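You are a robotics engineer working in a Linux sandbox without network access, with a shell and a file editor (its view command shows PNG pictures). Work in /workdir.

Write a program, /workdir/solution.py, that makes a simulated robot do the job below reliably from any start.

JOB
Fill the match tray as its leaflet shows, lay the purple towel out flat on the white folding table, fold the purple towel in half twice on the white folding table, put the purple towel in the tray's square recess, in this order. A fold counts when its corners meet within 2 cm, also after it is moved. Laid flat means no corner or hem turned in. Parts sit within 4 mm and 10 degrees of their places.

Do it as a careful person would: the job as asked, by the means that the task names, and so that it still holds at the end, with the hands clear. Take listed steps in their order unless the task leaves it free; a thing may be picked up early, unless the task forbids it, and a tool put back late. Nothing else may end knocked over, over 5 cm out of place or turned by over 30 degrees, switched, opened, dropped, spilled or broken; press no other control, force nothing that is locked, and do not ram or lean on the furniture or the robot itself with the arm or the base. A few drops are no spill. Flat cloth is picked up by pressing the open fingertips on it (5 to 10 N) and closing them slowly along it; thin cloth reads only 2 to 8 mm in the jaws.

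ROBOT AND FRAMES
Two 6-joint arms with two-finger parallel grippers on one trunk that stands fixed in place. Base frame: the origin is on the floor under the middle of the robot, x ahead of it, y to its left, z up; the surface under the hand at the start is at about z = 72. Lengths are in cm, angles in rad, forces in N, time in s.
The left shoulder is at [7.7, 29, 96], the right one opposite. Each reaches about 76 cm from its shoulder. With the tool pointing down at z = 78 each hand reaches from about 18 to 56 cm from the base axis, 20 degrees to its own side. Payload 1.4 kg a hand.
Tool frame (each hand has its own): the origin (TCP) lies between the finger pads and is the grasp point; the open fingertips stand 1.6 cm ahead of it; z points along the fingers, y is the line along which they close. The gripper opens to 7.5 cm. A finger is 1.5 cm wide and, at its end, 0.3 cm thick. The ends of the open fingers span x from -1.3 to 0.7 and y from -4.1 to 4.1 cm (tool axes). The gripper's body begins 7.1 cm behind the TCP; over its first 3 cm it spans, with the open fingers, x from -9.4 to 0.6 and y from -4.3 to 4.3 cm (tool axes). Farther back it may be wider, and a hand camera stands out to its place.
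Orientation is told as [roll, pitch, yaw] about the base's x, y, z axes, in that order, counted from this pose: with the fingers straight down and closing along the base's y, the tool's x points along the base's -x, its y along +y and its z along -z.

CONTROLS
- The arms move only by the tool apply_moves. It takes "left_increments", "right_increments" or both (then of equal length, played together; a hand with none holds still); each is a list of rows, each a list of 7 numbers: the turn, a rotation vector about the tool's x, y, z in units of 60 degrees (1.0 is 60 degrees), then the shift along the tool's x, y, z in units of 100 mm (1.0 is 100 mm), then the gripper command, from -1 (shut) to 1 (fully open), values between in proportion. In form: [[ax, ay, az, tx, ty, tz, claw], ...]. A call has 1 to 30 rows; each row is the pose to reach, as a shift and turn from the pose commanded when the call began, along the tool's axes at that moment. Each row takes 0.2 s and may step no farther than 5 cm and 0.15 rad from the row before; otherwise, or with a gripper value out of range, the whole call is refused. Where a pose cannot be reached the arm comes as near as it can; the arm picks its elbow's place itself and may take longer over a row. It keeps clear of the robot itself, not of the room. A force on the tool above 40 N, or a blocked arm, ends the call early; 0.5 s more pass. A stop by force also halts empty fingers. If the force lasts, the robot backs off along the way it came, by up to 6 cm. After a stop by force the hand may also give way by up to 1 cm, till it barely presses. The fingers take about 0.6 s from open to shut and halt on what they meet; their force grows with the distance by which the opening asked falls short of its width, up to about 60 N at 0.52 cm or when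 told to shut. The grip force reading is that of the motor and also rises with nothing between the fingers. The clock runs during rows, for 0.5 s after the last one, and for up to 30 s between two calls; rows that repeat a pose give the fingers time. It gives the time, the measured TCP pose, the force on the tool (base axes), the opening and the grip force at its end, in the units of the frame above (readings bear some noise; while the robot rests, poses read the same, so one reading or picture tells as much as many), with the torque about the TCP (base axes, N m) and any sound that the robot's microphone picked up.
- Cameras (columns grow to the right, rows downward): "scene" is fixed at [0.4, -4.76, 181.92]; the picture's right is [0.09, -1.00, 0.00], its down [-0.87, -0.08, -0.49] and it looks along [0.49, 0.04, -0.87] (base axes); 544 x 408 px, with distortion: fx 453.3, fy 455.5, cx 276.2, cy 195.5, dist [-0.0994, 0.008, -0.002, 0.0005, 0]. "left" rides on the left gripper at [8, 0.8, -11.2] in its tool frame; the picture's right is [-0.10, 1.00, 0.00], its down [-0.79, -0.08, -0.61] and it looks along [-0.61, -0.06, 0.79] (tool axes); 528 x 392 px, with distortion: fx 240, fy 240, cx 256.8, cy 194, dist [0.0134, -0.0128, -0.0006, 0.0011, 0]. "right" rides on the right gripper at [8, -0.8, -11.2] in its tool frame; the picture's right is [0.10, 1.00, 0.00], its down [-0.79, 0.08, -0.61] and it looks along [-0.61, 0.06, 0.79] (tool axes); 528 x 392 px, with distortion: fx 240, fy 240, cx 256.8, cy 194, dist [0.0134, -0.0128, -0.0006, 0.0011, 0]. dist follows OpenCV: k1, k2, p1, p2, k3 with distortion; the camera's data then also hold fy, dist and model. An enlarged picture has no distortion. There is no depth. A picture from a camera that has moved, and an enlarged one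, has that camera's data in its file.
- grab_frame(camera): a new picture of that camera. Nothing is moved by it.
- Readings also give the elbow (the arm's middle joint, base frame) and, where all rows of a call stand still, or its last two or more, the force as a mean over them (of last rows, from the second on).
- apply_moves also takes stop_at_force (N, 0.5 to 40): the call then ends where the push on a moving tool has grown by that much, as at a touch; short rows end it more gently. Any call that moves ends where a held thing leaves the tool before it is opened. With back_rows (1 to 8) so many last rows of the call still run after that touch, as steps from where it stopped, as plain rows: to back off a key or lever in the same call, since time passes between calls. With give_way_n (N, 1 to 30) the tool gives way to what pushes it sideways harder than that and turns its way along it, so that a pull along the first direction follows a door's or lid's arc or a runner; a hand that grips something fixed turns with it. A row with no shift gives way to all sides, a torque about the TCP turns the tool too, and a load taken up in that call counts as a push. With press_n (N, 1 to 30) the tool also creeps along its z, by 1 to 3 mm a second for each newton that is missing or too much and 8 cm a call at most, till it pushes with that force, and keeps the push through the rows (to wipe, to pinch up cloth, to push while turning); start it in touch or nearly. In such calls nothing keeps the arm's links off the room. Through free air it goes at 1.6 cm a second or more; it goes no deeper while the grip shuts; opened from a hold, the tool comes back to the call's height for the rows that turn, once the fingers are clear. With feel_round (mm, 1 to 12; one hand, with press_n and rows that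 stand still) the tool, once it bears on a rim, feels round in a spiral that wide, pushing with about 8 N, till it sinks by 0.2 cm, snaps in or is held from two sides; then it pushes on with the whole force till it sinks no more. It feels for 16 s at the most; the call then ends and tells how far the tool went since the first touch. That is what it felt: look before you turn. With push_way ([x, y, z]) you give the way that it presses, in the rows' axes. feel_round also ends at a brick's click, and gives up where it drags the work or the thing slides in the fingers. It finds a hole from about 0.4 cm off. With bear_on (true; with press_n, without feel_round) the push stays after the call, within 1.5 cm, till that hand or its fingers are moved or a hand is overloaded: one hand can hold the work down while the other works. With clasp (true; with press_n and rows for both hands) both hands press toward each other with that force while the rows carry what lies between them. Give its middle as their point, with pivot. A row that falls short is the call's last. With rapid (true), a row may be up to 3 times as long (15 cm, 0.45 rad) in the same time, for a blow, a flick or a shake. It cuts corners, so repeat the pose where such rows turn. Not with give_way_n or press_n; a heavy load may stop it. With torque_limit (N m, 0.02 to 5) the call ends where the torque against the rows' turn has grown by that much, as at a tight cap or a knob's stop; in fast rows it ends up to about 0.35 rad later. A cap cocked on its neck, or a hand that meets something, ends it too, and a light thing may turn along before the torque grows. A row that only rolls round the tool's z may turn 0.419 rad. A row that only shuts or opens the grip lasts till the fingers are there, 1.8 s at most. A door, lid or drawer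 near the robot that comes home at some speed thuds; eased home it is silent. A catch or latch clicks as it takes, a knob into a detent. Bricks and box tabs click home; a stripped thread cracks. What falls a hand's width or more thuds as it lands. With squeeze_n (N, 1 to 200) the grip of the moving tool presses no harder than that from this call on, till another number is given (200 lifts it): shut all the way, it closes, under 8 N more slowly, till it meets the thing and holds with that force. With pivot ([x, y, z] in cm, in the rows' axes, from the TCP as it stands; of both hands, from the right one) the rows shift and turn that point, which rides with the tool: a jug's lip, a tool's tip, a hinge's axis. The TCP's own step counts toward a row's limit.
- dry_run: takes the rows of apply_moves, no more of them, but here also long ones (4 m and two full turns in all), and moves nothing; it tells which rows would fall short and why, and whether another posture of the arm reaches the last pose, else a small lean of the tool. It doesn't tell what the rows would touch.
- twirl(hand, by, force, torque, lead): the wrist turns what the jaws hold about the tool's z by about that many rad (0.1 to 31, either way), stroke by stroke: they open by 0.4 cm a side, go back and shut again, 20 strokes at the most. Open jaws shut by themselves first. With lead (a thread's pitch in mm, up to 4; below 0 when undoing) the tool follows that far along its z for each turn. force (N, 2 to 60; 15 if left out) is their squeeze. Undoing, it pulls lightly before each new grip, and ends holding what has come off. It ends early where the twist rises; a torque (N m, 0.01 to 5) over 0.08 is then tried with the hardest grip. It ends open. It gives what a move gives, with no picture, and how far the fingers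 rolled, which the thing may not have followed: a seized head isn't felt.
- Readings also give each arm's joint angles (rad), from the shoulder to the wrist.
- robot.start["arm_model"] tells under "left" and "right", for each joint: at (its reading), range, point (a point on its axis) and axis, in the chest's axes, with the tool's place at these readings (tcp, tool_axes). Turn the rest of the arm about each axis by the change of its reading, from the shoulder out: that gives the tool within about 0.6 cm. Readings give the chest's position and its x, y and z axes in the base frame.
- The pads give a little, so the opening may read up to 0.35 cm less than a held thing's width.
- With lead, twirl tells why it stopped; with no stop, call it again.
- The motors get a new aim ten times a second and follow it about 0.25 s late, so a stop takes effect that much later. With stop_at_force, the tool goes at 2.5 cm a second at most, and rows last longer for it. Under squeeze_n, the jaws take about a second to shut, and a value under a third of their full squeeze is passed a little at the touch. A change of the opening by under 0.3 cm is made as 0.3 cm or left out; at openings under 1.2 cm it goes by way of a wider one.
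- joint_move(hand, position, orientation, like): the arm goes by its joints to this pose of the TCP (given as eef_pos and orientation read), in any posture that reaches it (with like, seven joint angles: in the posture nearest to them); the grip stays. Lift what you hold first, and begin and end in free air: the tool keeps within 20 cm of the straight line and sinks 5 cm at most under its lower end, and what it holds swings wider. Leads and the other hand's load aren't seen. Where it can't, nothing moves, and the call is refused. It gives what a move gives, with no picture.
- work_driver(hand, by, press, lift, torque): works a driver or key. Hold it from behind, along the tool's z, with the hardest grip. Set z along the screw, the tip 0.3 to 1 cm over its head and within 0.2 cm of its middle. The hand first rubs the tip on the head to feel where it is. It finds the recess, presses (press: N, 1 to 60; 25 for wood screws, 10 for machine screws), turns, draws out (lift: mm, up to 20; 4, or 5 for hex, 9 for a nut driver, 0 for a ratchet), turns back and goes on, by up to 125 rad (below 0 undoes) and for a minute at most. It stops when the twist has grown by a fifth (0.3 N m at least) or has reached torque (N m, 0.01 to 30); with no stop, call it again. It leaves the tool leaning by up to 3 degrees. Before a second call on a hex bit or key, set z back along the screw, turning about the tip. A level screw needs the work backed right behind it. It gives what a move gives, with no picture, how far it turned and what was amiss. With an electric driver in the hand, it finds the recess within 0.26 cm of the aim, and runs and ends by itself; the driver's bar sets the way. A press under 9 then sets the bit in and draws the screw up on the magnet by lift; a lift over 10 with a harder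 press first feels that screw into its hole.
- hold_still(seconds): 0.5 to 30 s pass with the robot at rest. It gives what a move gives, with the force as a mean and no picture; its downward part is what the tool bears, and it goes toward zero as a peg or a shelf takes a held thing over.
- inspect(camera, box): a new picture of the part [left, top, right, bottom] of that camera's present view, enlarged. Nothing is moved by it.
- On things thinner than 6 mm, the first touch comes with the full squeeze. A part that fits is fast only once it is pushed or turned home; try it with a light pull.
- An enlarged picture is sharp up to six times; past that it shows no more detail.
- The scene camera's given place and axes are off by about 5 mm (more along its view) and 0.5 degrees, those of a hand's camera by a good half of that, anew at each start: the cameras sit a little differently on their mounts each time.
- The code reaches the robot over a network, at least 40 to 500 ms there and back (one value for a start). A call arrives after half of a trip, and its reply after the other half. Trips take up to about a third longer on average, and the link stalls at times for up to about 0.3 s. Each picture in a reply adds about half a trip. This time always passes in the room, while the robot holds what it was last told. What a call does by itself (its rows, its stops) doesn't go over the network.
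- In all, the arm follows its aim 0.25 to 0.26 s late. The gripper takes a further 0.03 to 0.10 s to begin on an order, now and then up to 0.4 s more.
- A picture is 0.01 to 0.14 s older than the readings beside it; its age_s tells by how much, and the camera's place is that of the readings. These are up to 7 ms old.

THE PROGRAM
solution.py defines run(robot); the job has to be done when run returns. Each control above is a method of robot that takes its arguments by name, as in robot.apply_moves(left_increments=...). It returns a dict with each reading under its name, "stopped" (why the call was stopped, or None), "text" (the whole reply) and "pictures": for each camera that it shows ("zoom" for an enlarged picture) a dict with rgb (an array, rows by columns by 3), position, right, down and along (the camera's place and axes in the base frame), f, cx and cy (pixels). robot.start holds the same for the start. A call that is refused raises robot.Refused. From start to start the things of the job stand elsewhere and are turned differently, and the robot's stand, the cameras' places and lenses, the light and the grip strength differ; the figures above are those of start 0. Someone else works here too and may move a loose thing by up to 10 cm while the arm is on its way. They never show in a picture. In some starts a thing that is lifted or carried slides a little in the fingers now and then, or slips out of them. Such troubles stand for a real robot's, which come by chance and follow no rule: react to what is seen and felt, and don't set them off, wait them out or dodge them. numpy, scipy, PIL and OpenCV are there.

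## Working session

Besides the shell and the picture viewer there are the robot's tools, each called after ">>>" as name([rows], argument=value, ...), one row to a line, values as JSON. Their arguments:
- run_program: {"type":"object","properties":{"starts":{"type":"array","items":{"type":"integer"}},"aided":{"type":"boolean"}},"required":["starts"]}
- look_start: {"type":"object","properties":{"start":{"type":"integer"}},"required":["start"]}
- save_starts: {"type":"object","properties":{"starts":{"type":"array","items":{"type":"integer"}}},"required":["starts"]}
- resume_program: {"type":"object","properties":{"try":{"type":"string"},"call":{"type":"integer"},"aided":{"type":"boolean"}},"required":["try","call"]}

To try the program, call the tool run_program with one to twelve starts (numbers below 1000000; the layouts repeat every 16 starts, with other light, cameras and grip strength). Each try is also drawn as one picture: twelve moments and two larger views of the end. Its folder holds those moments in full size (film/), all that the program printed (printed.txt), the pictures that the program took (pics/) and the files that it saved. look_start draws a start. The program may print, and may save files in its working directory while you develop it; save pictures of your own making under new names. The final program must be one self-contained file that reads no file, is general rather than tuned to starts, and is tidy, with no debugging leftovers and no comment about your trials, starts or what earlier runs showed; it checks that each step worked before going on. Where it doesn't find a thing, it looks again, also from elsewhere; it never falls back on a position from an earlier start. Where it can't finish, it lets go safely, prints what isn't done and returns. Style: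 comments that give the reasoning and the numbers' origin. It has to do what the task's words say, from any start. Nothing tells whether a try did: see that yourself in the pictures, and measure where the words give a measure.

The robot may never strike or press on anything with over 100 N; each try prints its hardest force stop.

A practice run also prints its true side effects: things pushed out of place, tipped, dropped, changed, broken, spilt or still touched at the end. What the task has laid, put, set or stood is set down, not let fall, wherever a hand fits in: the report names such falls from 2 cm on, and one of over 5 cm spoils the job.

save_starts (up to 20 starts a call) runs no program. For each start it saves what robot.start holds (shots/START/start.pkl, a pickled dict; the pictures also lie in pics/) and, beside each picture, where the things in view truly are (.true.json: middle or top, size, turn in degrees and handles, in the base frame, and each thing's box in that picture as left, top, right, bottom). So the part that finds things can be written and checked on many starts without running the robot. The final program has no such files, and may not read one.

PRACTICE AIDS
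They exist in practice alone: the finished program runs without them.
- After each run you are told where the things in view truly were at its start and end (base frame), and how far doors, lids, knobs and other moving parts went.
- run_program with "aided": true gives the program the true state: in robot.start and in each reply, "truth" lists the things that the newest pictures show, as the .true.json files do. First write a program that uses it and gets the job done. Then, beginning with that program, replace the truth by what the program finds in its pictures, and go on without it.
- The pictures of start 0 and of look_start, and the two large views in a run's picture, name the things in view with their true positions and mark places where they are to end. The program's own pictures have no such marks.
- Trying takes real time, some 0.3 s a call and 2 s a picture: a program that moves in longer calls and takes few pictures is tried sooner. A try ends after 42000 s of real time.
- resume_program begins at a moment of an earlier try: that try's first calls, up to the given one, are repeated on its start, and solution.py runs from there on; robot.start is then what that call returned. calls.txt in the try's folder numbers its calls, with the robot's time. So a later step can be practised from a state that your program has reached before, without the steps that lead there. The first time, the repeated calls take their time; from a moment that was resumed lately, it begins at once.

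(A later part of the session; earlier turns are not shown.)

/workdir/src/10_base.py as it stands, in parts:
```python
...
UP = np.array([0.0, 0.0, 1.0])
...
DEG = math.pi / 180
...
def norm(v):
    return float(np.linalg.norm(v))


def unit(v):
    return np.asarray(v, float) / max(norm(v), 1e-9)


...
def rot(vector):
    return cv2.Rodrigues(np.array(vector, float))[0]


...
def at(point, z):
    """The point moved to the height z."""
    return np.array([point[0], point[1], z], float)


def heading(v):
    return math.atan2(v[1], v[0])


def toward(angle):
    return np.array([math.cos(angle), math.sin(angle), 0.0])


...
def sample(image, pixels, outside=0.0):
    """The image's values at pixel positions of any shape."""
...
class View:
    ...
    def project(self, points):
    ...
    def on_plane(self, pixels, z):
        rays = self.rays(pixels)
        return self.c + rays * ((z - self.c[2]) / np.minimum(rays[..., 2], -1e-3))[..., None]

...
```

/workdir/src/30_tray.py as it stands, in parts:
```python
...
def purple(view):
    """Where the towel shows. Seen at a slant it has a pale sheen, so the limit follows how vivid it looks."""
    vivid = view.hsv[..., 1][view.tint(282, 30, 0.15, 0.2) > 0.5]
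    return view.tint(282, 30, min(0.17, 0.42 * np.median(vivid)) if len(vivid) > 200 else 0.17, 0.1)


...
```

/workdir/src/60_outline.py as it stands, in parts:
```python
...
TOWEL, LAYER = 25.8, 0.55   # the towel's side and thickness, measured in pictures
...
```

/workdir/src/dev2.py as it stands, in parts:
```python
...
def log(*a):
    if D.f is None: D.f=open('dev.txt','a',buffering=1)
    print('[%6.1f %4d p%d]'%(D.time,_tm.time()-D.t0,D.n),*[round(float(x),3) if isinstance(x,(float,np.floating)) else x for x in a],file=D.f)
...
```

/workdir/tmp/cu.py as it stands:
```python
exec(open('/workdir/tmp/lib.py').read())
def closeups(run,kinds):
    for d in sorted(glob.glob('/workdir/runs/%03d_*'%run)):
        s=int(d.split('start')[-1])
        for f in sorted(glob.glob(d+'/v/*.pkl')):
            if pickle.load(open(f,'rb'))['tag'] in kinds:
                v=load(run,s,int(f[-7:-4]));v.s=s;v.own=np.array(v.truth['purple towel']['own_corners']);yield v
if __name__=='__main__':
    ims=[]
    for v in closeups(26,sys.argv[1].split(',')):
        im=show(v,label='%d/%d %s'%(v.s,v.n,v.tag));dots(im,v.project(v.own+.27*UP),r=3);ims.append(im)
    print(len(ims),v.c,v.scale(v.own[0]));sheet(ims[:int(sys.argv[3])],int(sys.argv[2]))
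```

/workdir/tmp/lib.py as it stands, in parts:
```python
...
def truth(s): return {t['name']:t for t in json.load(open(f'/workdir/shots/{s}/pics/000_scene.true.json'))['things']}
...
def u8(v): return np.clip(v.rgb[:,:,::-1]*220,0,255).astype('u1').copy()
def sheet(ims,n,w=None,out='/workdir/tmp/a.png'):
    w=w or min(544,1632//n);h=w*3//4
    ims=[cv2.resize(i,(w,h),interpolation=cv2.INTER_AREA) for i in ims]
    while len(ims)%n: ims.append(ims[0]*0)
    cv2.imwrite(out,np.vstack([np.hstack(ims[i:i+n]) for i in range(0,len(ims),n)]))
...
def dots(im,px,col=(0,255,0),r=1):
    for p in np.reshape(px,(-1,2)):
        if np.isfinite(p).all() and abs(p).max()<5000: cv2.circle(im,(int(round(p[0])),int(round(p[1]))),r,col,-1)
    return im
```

View /workdir/tmp/a.png

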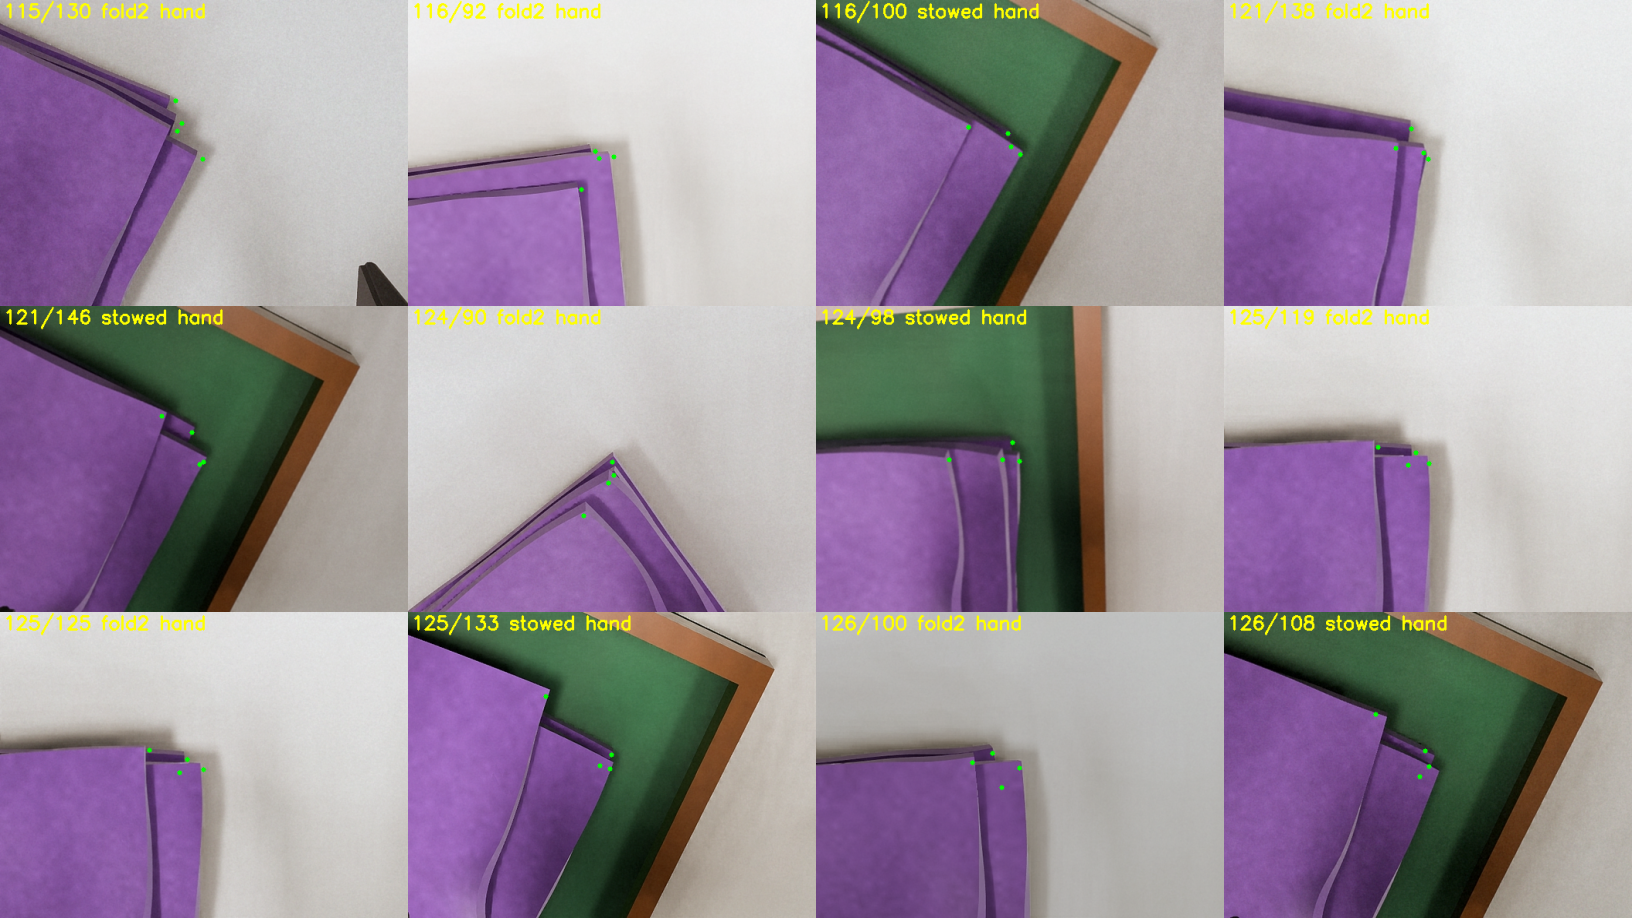

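```bash
cd /workdir; grep -n "^def purple" -A6 src/*.py | cut -d- -f3-; grep -n "^def vantage" -A12 src/*.py | cut -d- -f3-; cat > tmp/cc.py <<'E'
exec(open('/workdir/tmp/cu.py').read().split("if __name__")[0])
from scipy.ndimage import gaussian_filter, median_filter
def visible_corners(view, corner, diagonal, layers, dbg=None):
    angles, radii = heading(diagonal) + np.arange(-48, 49) * DEG, np.arange(0, 9, 0.03)
    ways = np.array([toward(a) for a in angles])
    found = []
    for level in layers - 0.1, layers / 2:
        fan = corner + level * LAYER * UP - 5.5 * diagonal + ways[:, None] * radii[:, None]
        pixels = view.project(fan)
        if not found:
            step = abs(gaussian_filter(np.log(sample(view.rgb.mean(2), pixels) + 0.03), (0.7, 1.3), (0, 1))) / 0.03
            noise = np.median(step[:, :60])
            edge = (step > max(TH, 7 * noise)) & (radii > 1)
            turns = [0]
        else:
            edge = sample(purple(view), pixels) < 0.5
            edge = np.flip(np.logical_and.accumulate(np.flip(edge, 1), 1), 1)
            turns = [-27, 0, 27]
        rim = fan[np.arange(len(fan)), median_filter(edge.argmax(1), 5)]
        if dbg is not None: dots(dbg, view.project(rim), (0, 0, 255) if found else (255, 255, 0), 1)
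        found += [rim[(rim @ toward(heading(diagonal) + t * DEG)).argmax()] for t in turns]
    return np.array(found), noise
TH=0.55
if __name__=='__main__':
    ims=[];E=[]
    for v in closeups(26,sys.argv[1].split(',')):
        c0=v.on_plane(v.size/2,72.8);o=v.own;near=o[np.linalg.norm((o-o[np.linalg.norm((o-c0)[:,:2],axis=1).argmin()])[:,:2],axis=1)<6]
        m=np.array(v.truth['purple towel']['centre']);d=unit((near.mean(0)-m)*[1,1,0])
        if len(near)==2: d=rot([0,0,math.copysign(18.5*DEG,d[1])])@d
        s=[toward(heading(d)+k*math.pi/4) for k in(1,-1)];corner=at(sum((near@k).max()*k for k in s),72.4 if 'stowed' in v.tag else 72)
        im=u8(v);f,noise=visible_corners(v,corner,d,len(near),im)
        true=cdist(near[:,:2],near[:,:2]).max();est=cdist(f[:,:2],f[:,:2]).max();E.append((true,est))
        dots(im,v.project(near+.27*UP),r=3);dots(im,v.project(f),(0,255,255),3)
        cv2.putText(im,'%d/%d true %.1f est %.1f n%.2f'%(v.s,v.n,true,est,noise),(4,22),0,.8,(0,0,0),2);ims.append(im)
    E=np.array(E);print(np.round(E,1).tolist(),(E[:,1]-E[:,0]).mean(),(E[:,1]-E[:,0]).std())
    sheet(ims[slice(*eval(sys.argv[3]))],int(sys.argv[2]))
E
python3 tmp/cc.py "fold2 hand,stowed hand" 4 0,12
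```

```text
src/30_tray.py:103:def purple(view):
    """Where the towel shows. Seen at a slant it has a pale sheen, so the limit follows how vivid it looks."""
    vivid = view.hsv[..., 1][view.tint(282, 30, 0.15, 0.2) > 0.5]
    return view.tint(282, 30, min(0.17, 0.42 * np.median(vivid)) if len(vivid) > 200 else 0.17, 0.1)


class Tray:
src/30_tray.py:185:def vantage(arm, target, yaw, tilt, distance, off_axis=17 * DEG):
    """The tool pose that shows a point from that far away; by default where the fingers leave the picture free."""
    R = attitude(yaw, tilt)
    return target - R @ (distance * np.array([-math.sin(off_axis), 0, math.cos(off_axis)]) + arm.eye), R


def bare_table(*views, towel_too=False):
    """A chart of the table, and on it how far (cm) each place is from anything that is not plain, white table.

    With towel_too, the towel and its shadow count as table.
    """
    chart, bare = Chart((10, -70), (75, 80), 0.5), False
    for view in views:
[[1.7, 2.2], [1.3, 1.4], [1.9, 2.1], [1.3, 1.3], [2.2, 2.2], [1.3, 1.6], [2.2, 2.2], [1.8, 2.0], [1.9, 2.0], [3.0, 3.3], [1.6, 1.7], [2.7, 2.7]] 0.12796524366075562 0.1562798267195712
```

View /workdir/tmp/a.png

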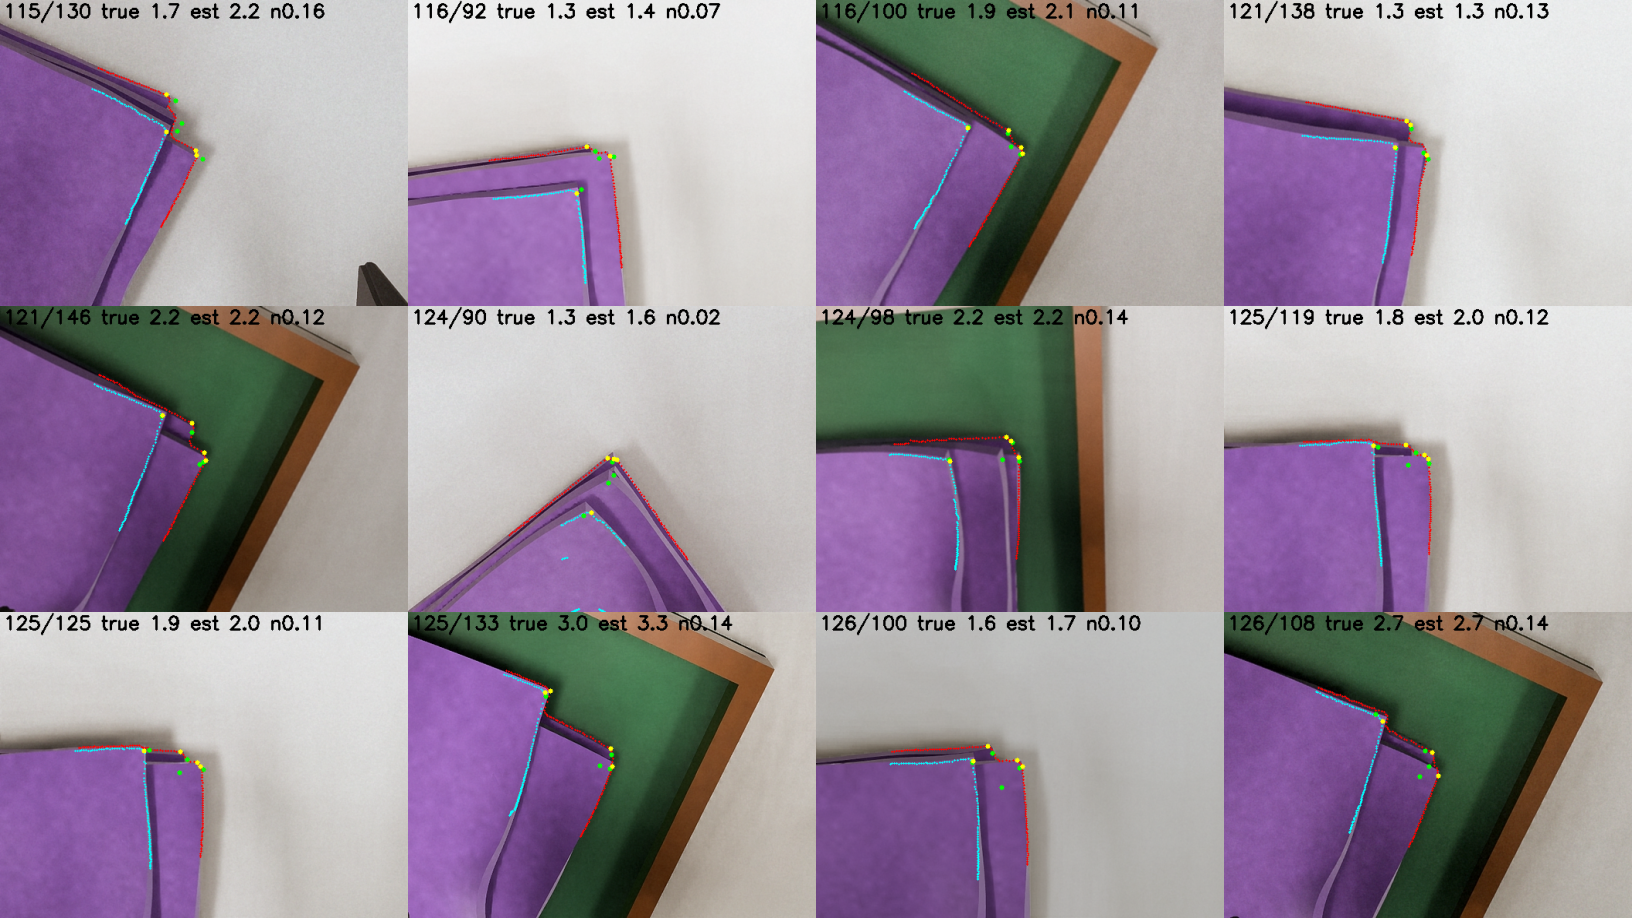

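```bash
cd /workdir; python3 tmp/cc.py "fold1 hand" 6 0,24
```

```text
[[0.3, 0.9], [0.6, 1.2], [0.7, 1.5], [0.6, 0.3], [0.2, 0.7], [1.3, 0.4], [0.1, 4.0], [0.6, 0.5], [0.4, 1.2], [1.4, 1.5], [0.6, 2.2], [0.9, 3.4], [0.8, 1.4], [1.0, 1.3], [0.9, 1.5], [1.7, 1.6], [0.4, 1.1], [1.5, 1.3], [0.4, 0.8], [1.8, 1.4], [0.3, 4.6], [0.7, 0.5], [0.4, 0.9], [0.7, 0.4], [0.6, 0.6], [0.4, 1.0], [0.9, 1.3], [0.6, 1.1]] 0.6442576161336081 1.1485232192461685
```

View /workdir/tmp/a.png

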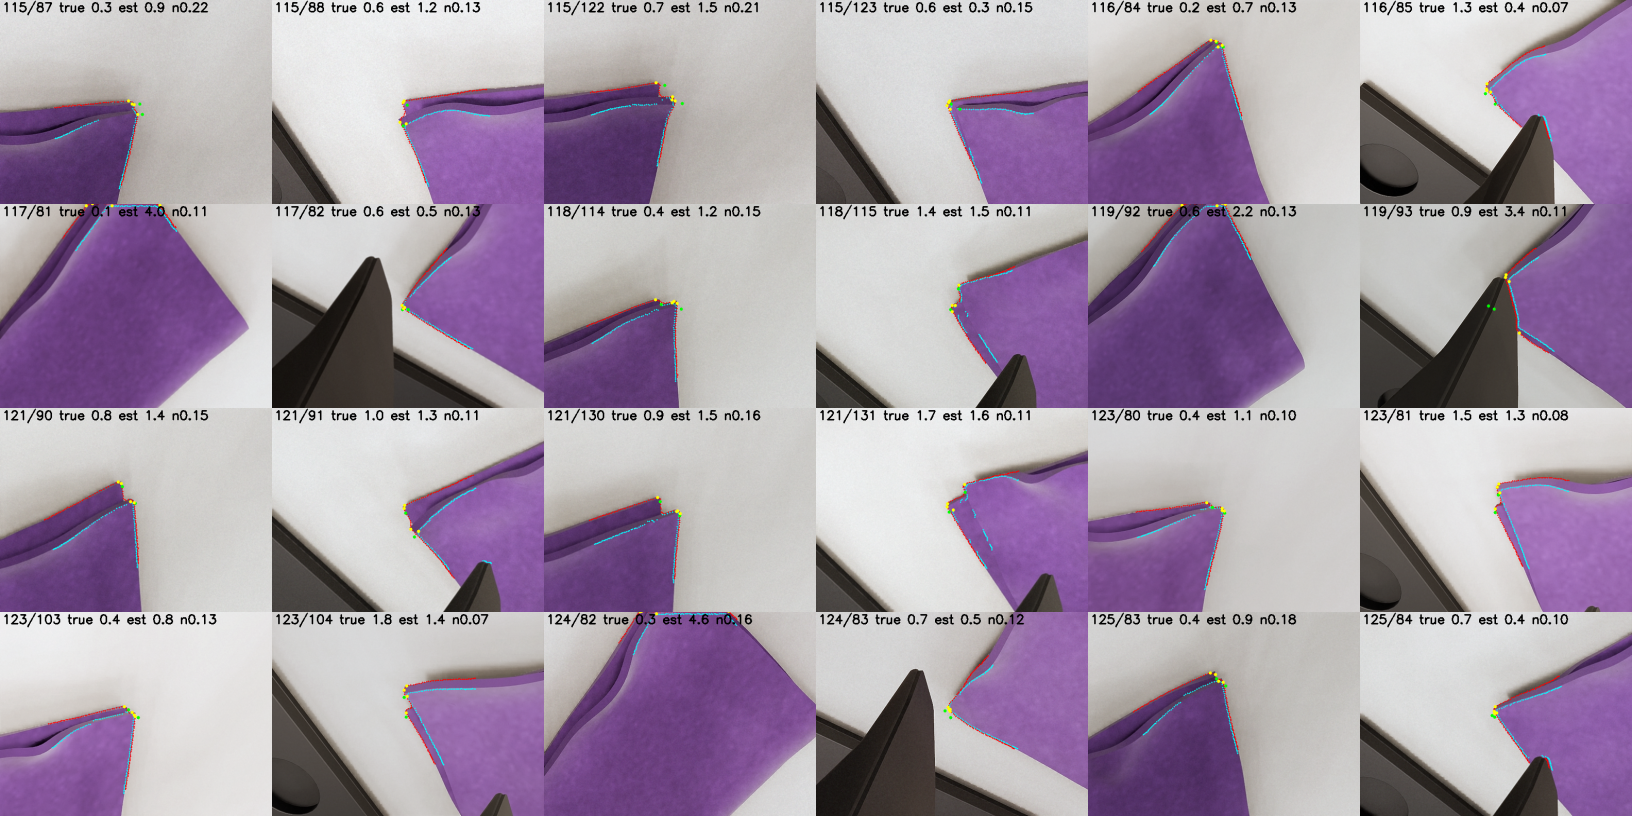

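```bash
cd /workdir; cat tmp/pl.py | head -30; python3 tmp/pl.py 026 | cut -c1-220 | head -80
```

```text
# pl.py RUN: every spread plan with its turn, cost and outcome
import re,sys,glob,numpy as np
array=np.array
rows=[]
for f in sorted(glob.glob(f'/workdir/runs/{sys.argv[1]}_start*/dev.txt')):
    s=f.split('start')[1].split('/')[0];cur=None;op=0
    for l in open(f):
        if 'TRUE open' in l or 'FINAL CORNERS' in l:
            op=float(l.split('open')[1].split()[0])
            if cur: rows.append(cur+[op]);cur=None
        m=re.search(r'p(\d+)\] plan_spread (\[.*?\)\)\]) (\[.cost.*)',l)
        if m:
            g=eval(m[2]);p=eval(m[3])
            d=g[0][1]-g[-1][1];side=np.degrees(np.arctan2(d[0],-d[1]))
            cur=[s+'/'+m[1],len(g),[k for k,_ in g],round(side),p[1],int(p[3]),[(a[0],b,c) for a,b,c in p[4]],op,'ok']
        if 'spread RAISED' in l and cur: cur[-1]='X'
for r in sorted(rows,key=lambda r:(r[1],abs(r[3])>45 and abs(r[3])<135,r[3])):
    if r[1]==2: print(*r[:1],*r[2:6],str(r[6]).replace(' ','').replace("'",''),*r[7:])
print([(r[0],r[7],r[8],r[9]) for r in rows if r[1]==1])
117/103 [2, 2] -179 1.6 -1 [(l,(-85,25),(-90,25)),(r,(89,31),(90,31))] 0.54 ok 0.55
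121/75 [2, 2] -178 1.2 -1 [(l,(-101,18),(-98,18)),(r,(-250,31),(82,31))] 0.83 ok 1.0
117/98 [2, 2] -177 0.3 -1 [(l,(-87,10),(-90,10)),(r,(-42,2),(-45,2))] 0.52 ok 0.54
117/89 [2, 2] -173 1.1 -1 [(l,(-86,25),(-90,25)),(r,(-262,25),(90,25))] 0.52 ok 0.52
115/66 [2, 2] -172 1.1 -1 [(l,(-96,18),(-98,25)),(r,(1,10),(-53,2))] 0.88 ok 0.86
112/84 [2, 2] -162 2.0 -1 [(l,(63,2),(32,10)),(r,(-208,31),(82,31))] 0.76 ok 0.73
125/96 [2, 2] -154 0.7 -1 [(l,(-68,18),(-98,18)),(r,(-235,25),(82,25))] 0.52 ok 1.0
119/113 [2, 2] -143 1.6 -1 [(l,(-56,31),(-90,31)),(r,(-227,25),(90,25))] 0.65 ok 1.0
116/69 [2, 2] -26 0.9 1 [(l,(-117,18),(-98,18)),(r,(61,25),(82,25))] 0.63 ok 0.99
123/65 [2, 2] -23 2.8 1 [(l,(-112,18),(-98,18)),(r,(62,36),(72,41))] 0.62 ok 1.0
115/100 [2, 2] -15 2.3 1 [(l,(-101,18),(-98,18)),(r,(68,31),(72,41))] 0.52 ok 0.96
123/88 [2, 2] -15 2.9 1 [(l,(-105,10),(-98,10)),(r,(66,41),(72,41))] 0.56 ok 1.0
125/91 [2, 2] -10 1.8 1 [(l,(-101,18),(-98,18)),(r,(81,36),(82,36))] 0.53 ok 0.52
121/103 [2, 2] -9 1.6 1 [(l,(-96,10),(-98,10)),(r,(79,36),(82,36))] 0.53 ok 0.46
112/101 [2, 2] -8 1.6 1 [(l,(-96,25),(-98,25)),(r,(80,31),(82,31))] 1.0 ok 1.0
123/116 [2, 2] -7 2.7 1 [(l,(-93,18),(-98,18)),(r,(81,36),(72,41))] 0.59 ok 1.0
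113/89 [2, 2] -6 1.2 1 [(l,(-96,18),(-90,18)),(r,(83,31),(90,31))] 1.0 ok 0.98
126/77 [2, 2] -6 1.2 1 [(l,(-95,18),(-98,18)),(r,(81,31),(82,31))] 0.93 ok 0.99
117/108 [2, 2] -3 1.6 1 [(l,(-91,25),(-90,25)),(r,(85,31),(90,31))] 0.55 ok 0.64
121/108 [2, 2] -3 1.4 1 [(l,(-97,10),(-98,10)),(r,(75,31),(72,31))] 0.46 ok 0.46
117/94 [2, 2] 0 1.6 1 [(l,(-86,10),(-90,10)),(r,(87,36),(90,36))] 0.52 X 0.52
117/120 [2, 2] 4 1.5 1 [(l,(-44,10),(-45,10)),(r,(81,31),(80,31))] 1.0 ok 0.99
113/67 [2, 2] 7 2.1 1 [(l,(-81,18),(-90,18)),(r,(83,36),(80,36))] 0.78 ok 0.99
119/107 [2, 2] 13 1.6 1 [(l,(-78,25),(-90,25)),(r,(-259,31),(90,31))] 0.5 ok 0.65
119/72 [2, 2] 25 3.9 1 [(l,(-4,31),(-80,36)),(r,(-265,41),(90,41))] 0.68 ok 0.79
118/99 [2, 2] 32 3.5 1 [(l,(-52,18),(-98,18)),(r,(87,41),(52,41))] 0.74 ok 1.0
124/67 [2, 2] 44 1.7 1 [(l,(-59,18),(-90,18)),(r,(-230,25),(70,31))] 0.38 ok 0.99
121/70 [2, 1] 151 1.9 1 [(l,(-120,10),(-98,10)),(r,(60,36),(82,36))] 0.52 ok 0.83
112/79 [2, 1] 154 1.3 1 [(l,(-117,18),(-98,18)),(r,(63,31),(82,31))] 0.53 ok 0.76
112/96 [2, 2] 155 3.1 -1 [(l,(-105,36),(-88,36)),(r,(72,10),(-268,10))] 0.94 ok 1.0
115/72 [2, 1] 159 2.5 1 [(l,(-112,18),(-98,18)),(r,(68,31),(72,41))] 0.86 ok 1.0
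123/111 [2, 2] 164 1.6 -1 [(l,(-107,10),(-98,10)),(r,(75,36),(82,36))] 0.57 ok 0.59
121/115 [2, 1] 165 5.1 1 [(l,(-97,31),(-78,41)),(r,(83,41),(72,41))] 0.46 ok 0.98
118/76 [2, 1] 169 1.2 1 [(l,(-103,18),(-98,18)),(r,(77,31),(82,31))] 0.82 ok 0.99
119/100 [2, 2] 170 1.1 -1 [(l,(-101,25),(-90,25)),(r,(83,25),(90,25))] 0.54 ok 0.5
115/95 [2, 2] 171 1.6 -1 [(l,(-98,10),(-98,10)),(r,(82,36),(82,36))] 0.52 ok 0.52
121/98 [2, 2] 171 1.1 -1 [(l,(-100,25),(-98,25)),(r,(83,25),(82,25))] 0.52 ok 0.53
119/77 [2, 2] -104 1.3 -1 [(l,(-17,10),(-90,10)),(r,(44,18),(-35,-7))] 0.79 ok 1.0
115/107 [2, 2] -100 7.7 -1 [(l,(-52,36),(-98,25)),(r,(31,36),(-48,2))] 0.96 ok 1.0
112/108 [2, 2] -98 4.1 -1 [(l,(-64,10),(-123,10)),(r,(-226,25),(62,36))] 1.0 ok 0.85
113/108 [2, 2] -96 2.4 -1 [(l,(-27,18),(-110,18)),(r,(47,18),(-45,2))] 0.99 ok 1.0
112/116 [2, 2] -90 3.4 1 [(l,(-44,18),(42,18)),(r,(-53,-7),(37,18))] 0.85 ok 0.85
113/101 [2, 2] -90 3.4 -1 [(l,(-60,31),(-125,25)),(r,(-220,10),(40,10))] 0.95 ok 0.99
113/94 [2, 2] -88 4.5 -1 [(l,(-62,36),(-125,25)),(r,(-216,10),(40,10))] 0.98 ok 0.95
113/74 [2, 2] -87 2.9 -1 [(l,(-39,18),(-130,18)),(r,(61,18),(-45,2))] 0.99 X 0.99
113/82 [2, 2] -83 5.6 -1 [(l,(3,41),(-90,41)),(r,(52,31),(-50,2))] 0.84 ok 1.0
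117/66 [2, 2] 55 3.1 1 [(l,(-23,10),(-90,10)),(r,(63,41),(25,25))] 0.6 ok 1.0
121/62 [2, 2] 72 5.3 -1 [(l,(-67,25),(42,18)),(r,(59,41),(-213,25))] 0.52 X 0.52
121/66 [2, 2] 73 5.3 -1 [(l,(-67,25),(42,18)),(r,(58,41),(-213,25))] 0.52 X 0.52
112/71 [2, 2] 75 5.3 -1 [(l,(-61,36),(37,10)),(r,(30,36),(-248,25))] 0.53 X 0.53
112/75 [2, 2] 76 5.6 -1 [(l,(-66,36),(37,10)),(r,(35,41),(-248,25))] 0.53 X 0.53
117/62 [2, 2] 77 6.6 1 [(l,(84,2),(-5,2)),(r,(18,41),(-30,36))] 0.53 X 0.6
116/65 [2, 2] 78 5.5 -1 [(l,(-61,18),(42,18)),(r,(39,41),(-238,41))] 0.63 X 0.63
124/63 [2, 2] 79 4.9 1 [(l,(80,2),(-15,10)),(r,(16,36),(-40,25))] 0.55 X 0.38
125/68 [2, 2] 81 4.5 -1 [(l,(-61,25),(37,10)),(r,(42,41),(-248,25))] 0.6 ok 1.0
112/89 [2, 2] 82 2.4 -1 [(l,(-74,31),(47,18)),(r,(61,31),(82,25))] 0.73 ok 0.94
118/83 [2, 2] 82 5.5 -1 [(l,(-47,31),(37,10)),(r,(32,41),(-248,25))] 0.99 X 0.74
113/78 [2, 2] 91 4.2 -1 [(l,(12,-7),(90,-15)),(r,(67,36),(-225,18))] 0.99 X 0.84
118/94 [2, 2] 103 4.8 -1 [(l,(-65,36),(37,10)),(r,(59,10),(-238,10))] 0.37 ok 0.74
118/90 [2, 2] 112 2.0 -1 [(l,(-11,10),(82,2)),(r,(43,36),(-233,36))] 0.74 X 0.37
117/113 [2, 2] 120 1.8 -1 [(l,(-32,10),(40,2)),(r,(52,18),(90,18))] 0.64 ok 1.0
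126/70 [2, 2] 130 4.2 -1 [(l,(-22,41),(37,10)),(r,(42,36),(-233,31))] 0.39 ok 0.93
115/61 [2, 2] 131 4.7 -1 [(l,(-2,25),(32,10)),(r,(57,41),(-243,41))] 0.39 ok 0.88
119/64 [2, 1] 131 5.6 -1 [(l,(-98,36),(-60,36)),(r,(42,41),(90,41))] 0.43 ok 0.68
118/69 [2, 2] 132 6.7 -1 [(l,(-3,41),(42,10)),(r,(68,41),(-233,36))] 0.39 ok 0.82
[('112/67', 0.36, 'ok', 0.53), ('113/63', 0.35, 'ok', 0.78), ('116/61', 0.41, 'ok', 0.63), ('117/58', 0.36, 'ok', 0.53), ('118/121', 0.27, 'ok', 0.38), ('118/127', 0.38, 'ok', 0.37), ('121/58', 0.36, 'ok', 0.52), ('123/6
```

```bash
cd /workdir; python3 tmp/cc.py "fold1 scene" 6 0,6;  python3 tmp/cc.py "fold2 scene,stowed scene" 6 0,12
```

```text
[[0.3, 0.6], [0.6, 0.7], [0.7, 1.0], [0.6, 0.7], [0.2, 0.5], [1.3, 1.5], [0.1, 0.7], [0.6, 0.7], [0.4, 1.0], [1.4, 1.8], [0.6, 1.1], [0.9, 1.1], [0.8, 1.0], [1.0, 1.2], [0.9, 1.4], [1.7, 1.8], [0.4, 0.3], [1.5, 1.7], [0.4, 0.7], [1.8, 2.1], [0.3, 0.7], [0.7, 0.7], [0.4, 0.7], [0.7, 0.8], [0.6, 0.7], [0.4, 0.5], [0.9, 1.2], [0.6, 0.8]] 0.2466110762329702 0.16480327638565376
[[1.7, 2.3], [1.9, 2.0], [1.3, 1.4], [1.9, 1.9], [1.3, 1.2], [2.2, 2.2], [1.3, 1.4], [2.2, 2.4], [1.8, 2.0], [1.9, 2.1], [3.0, 3.4], [1.6, 1.8], [2.7, 2.4]] 0.13089065163142782 0.2017818425461
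```

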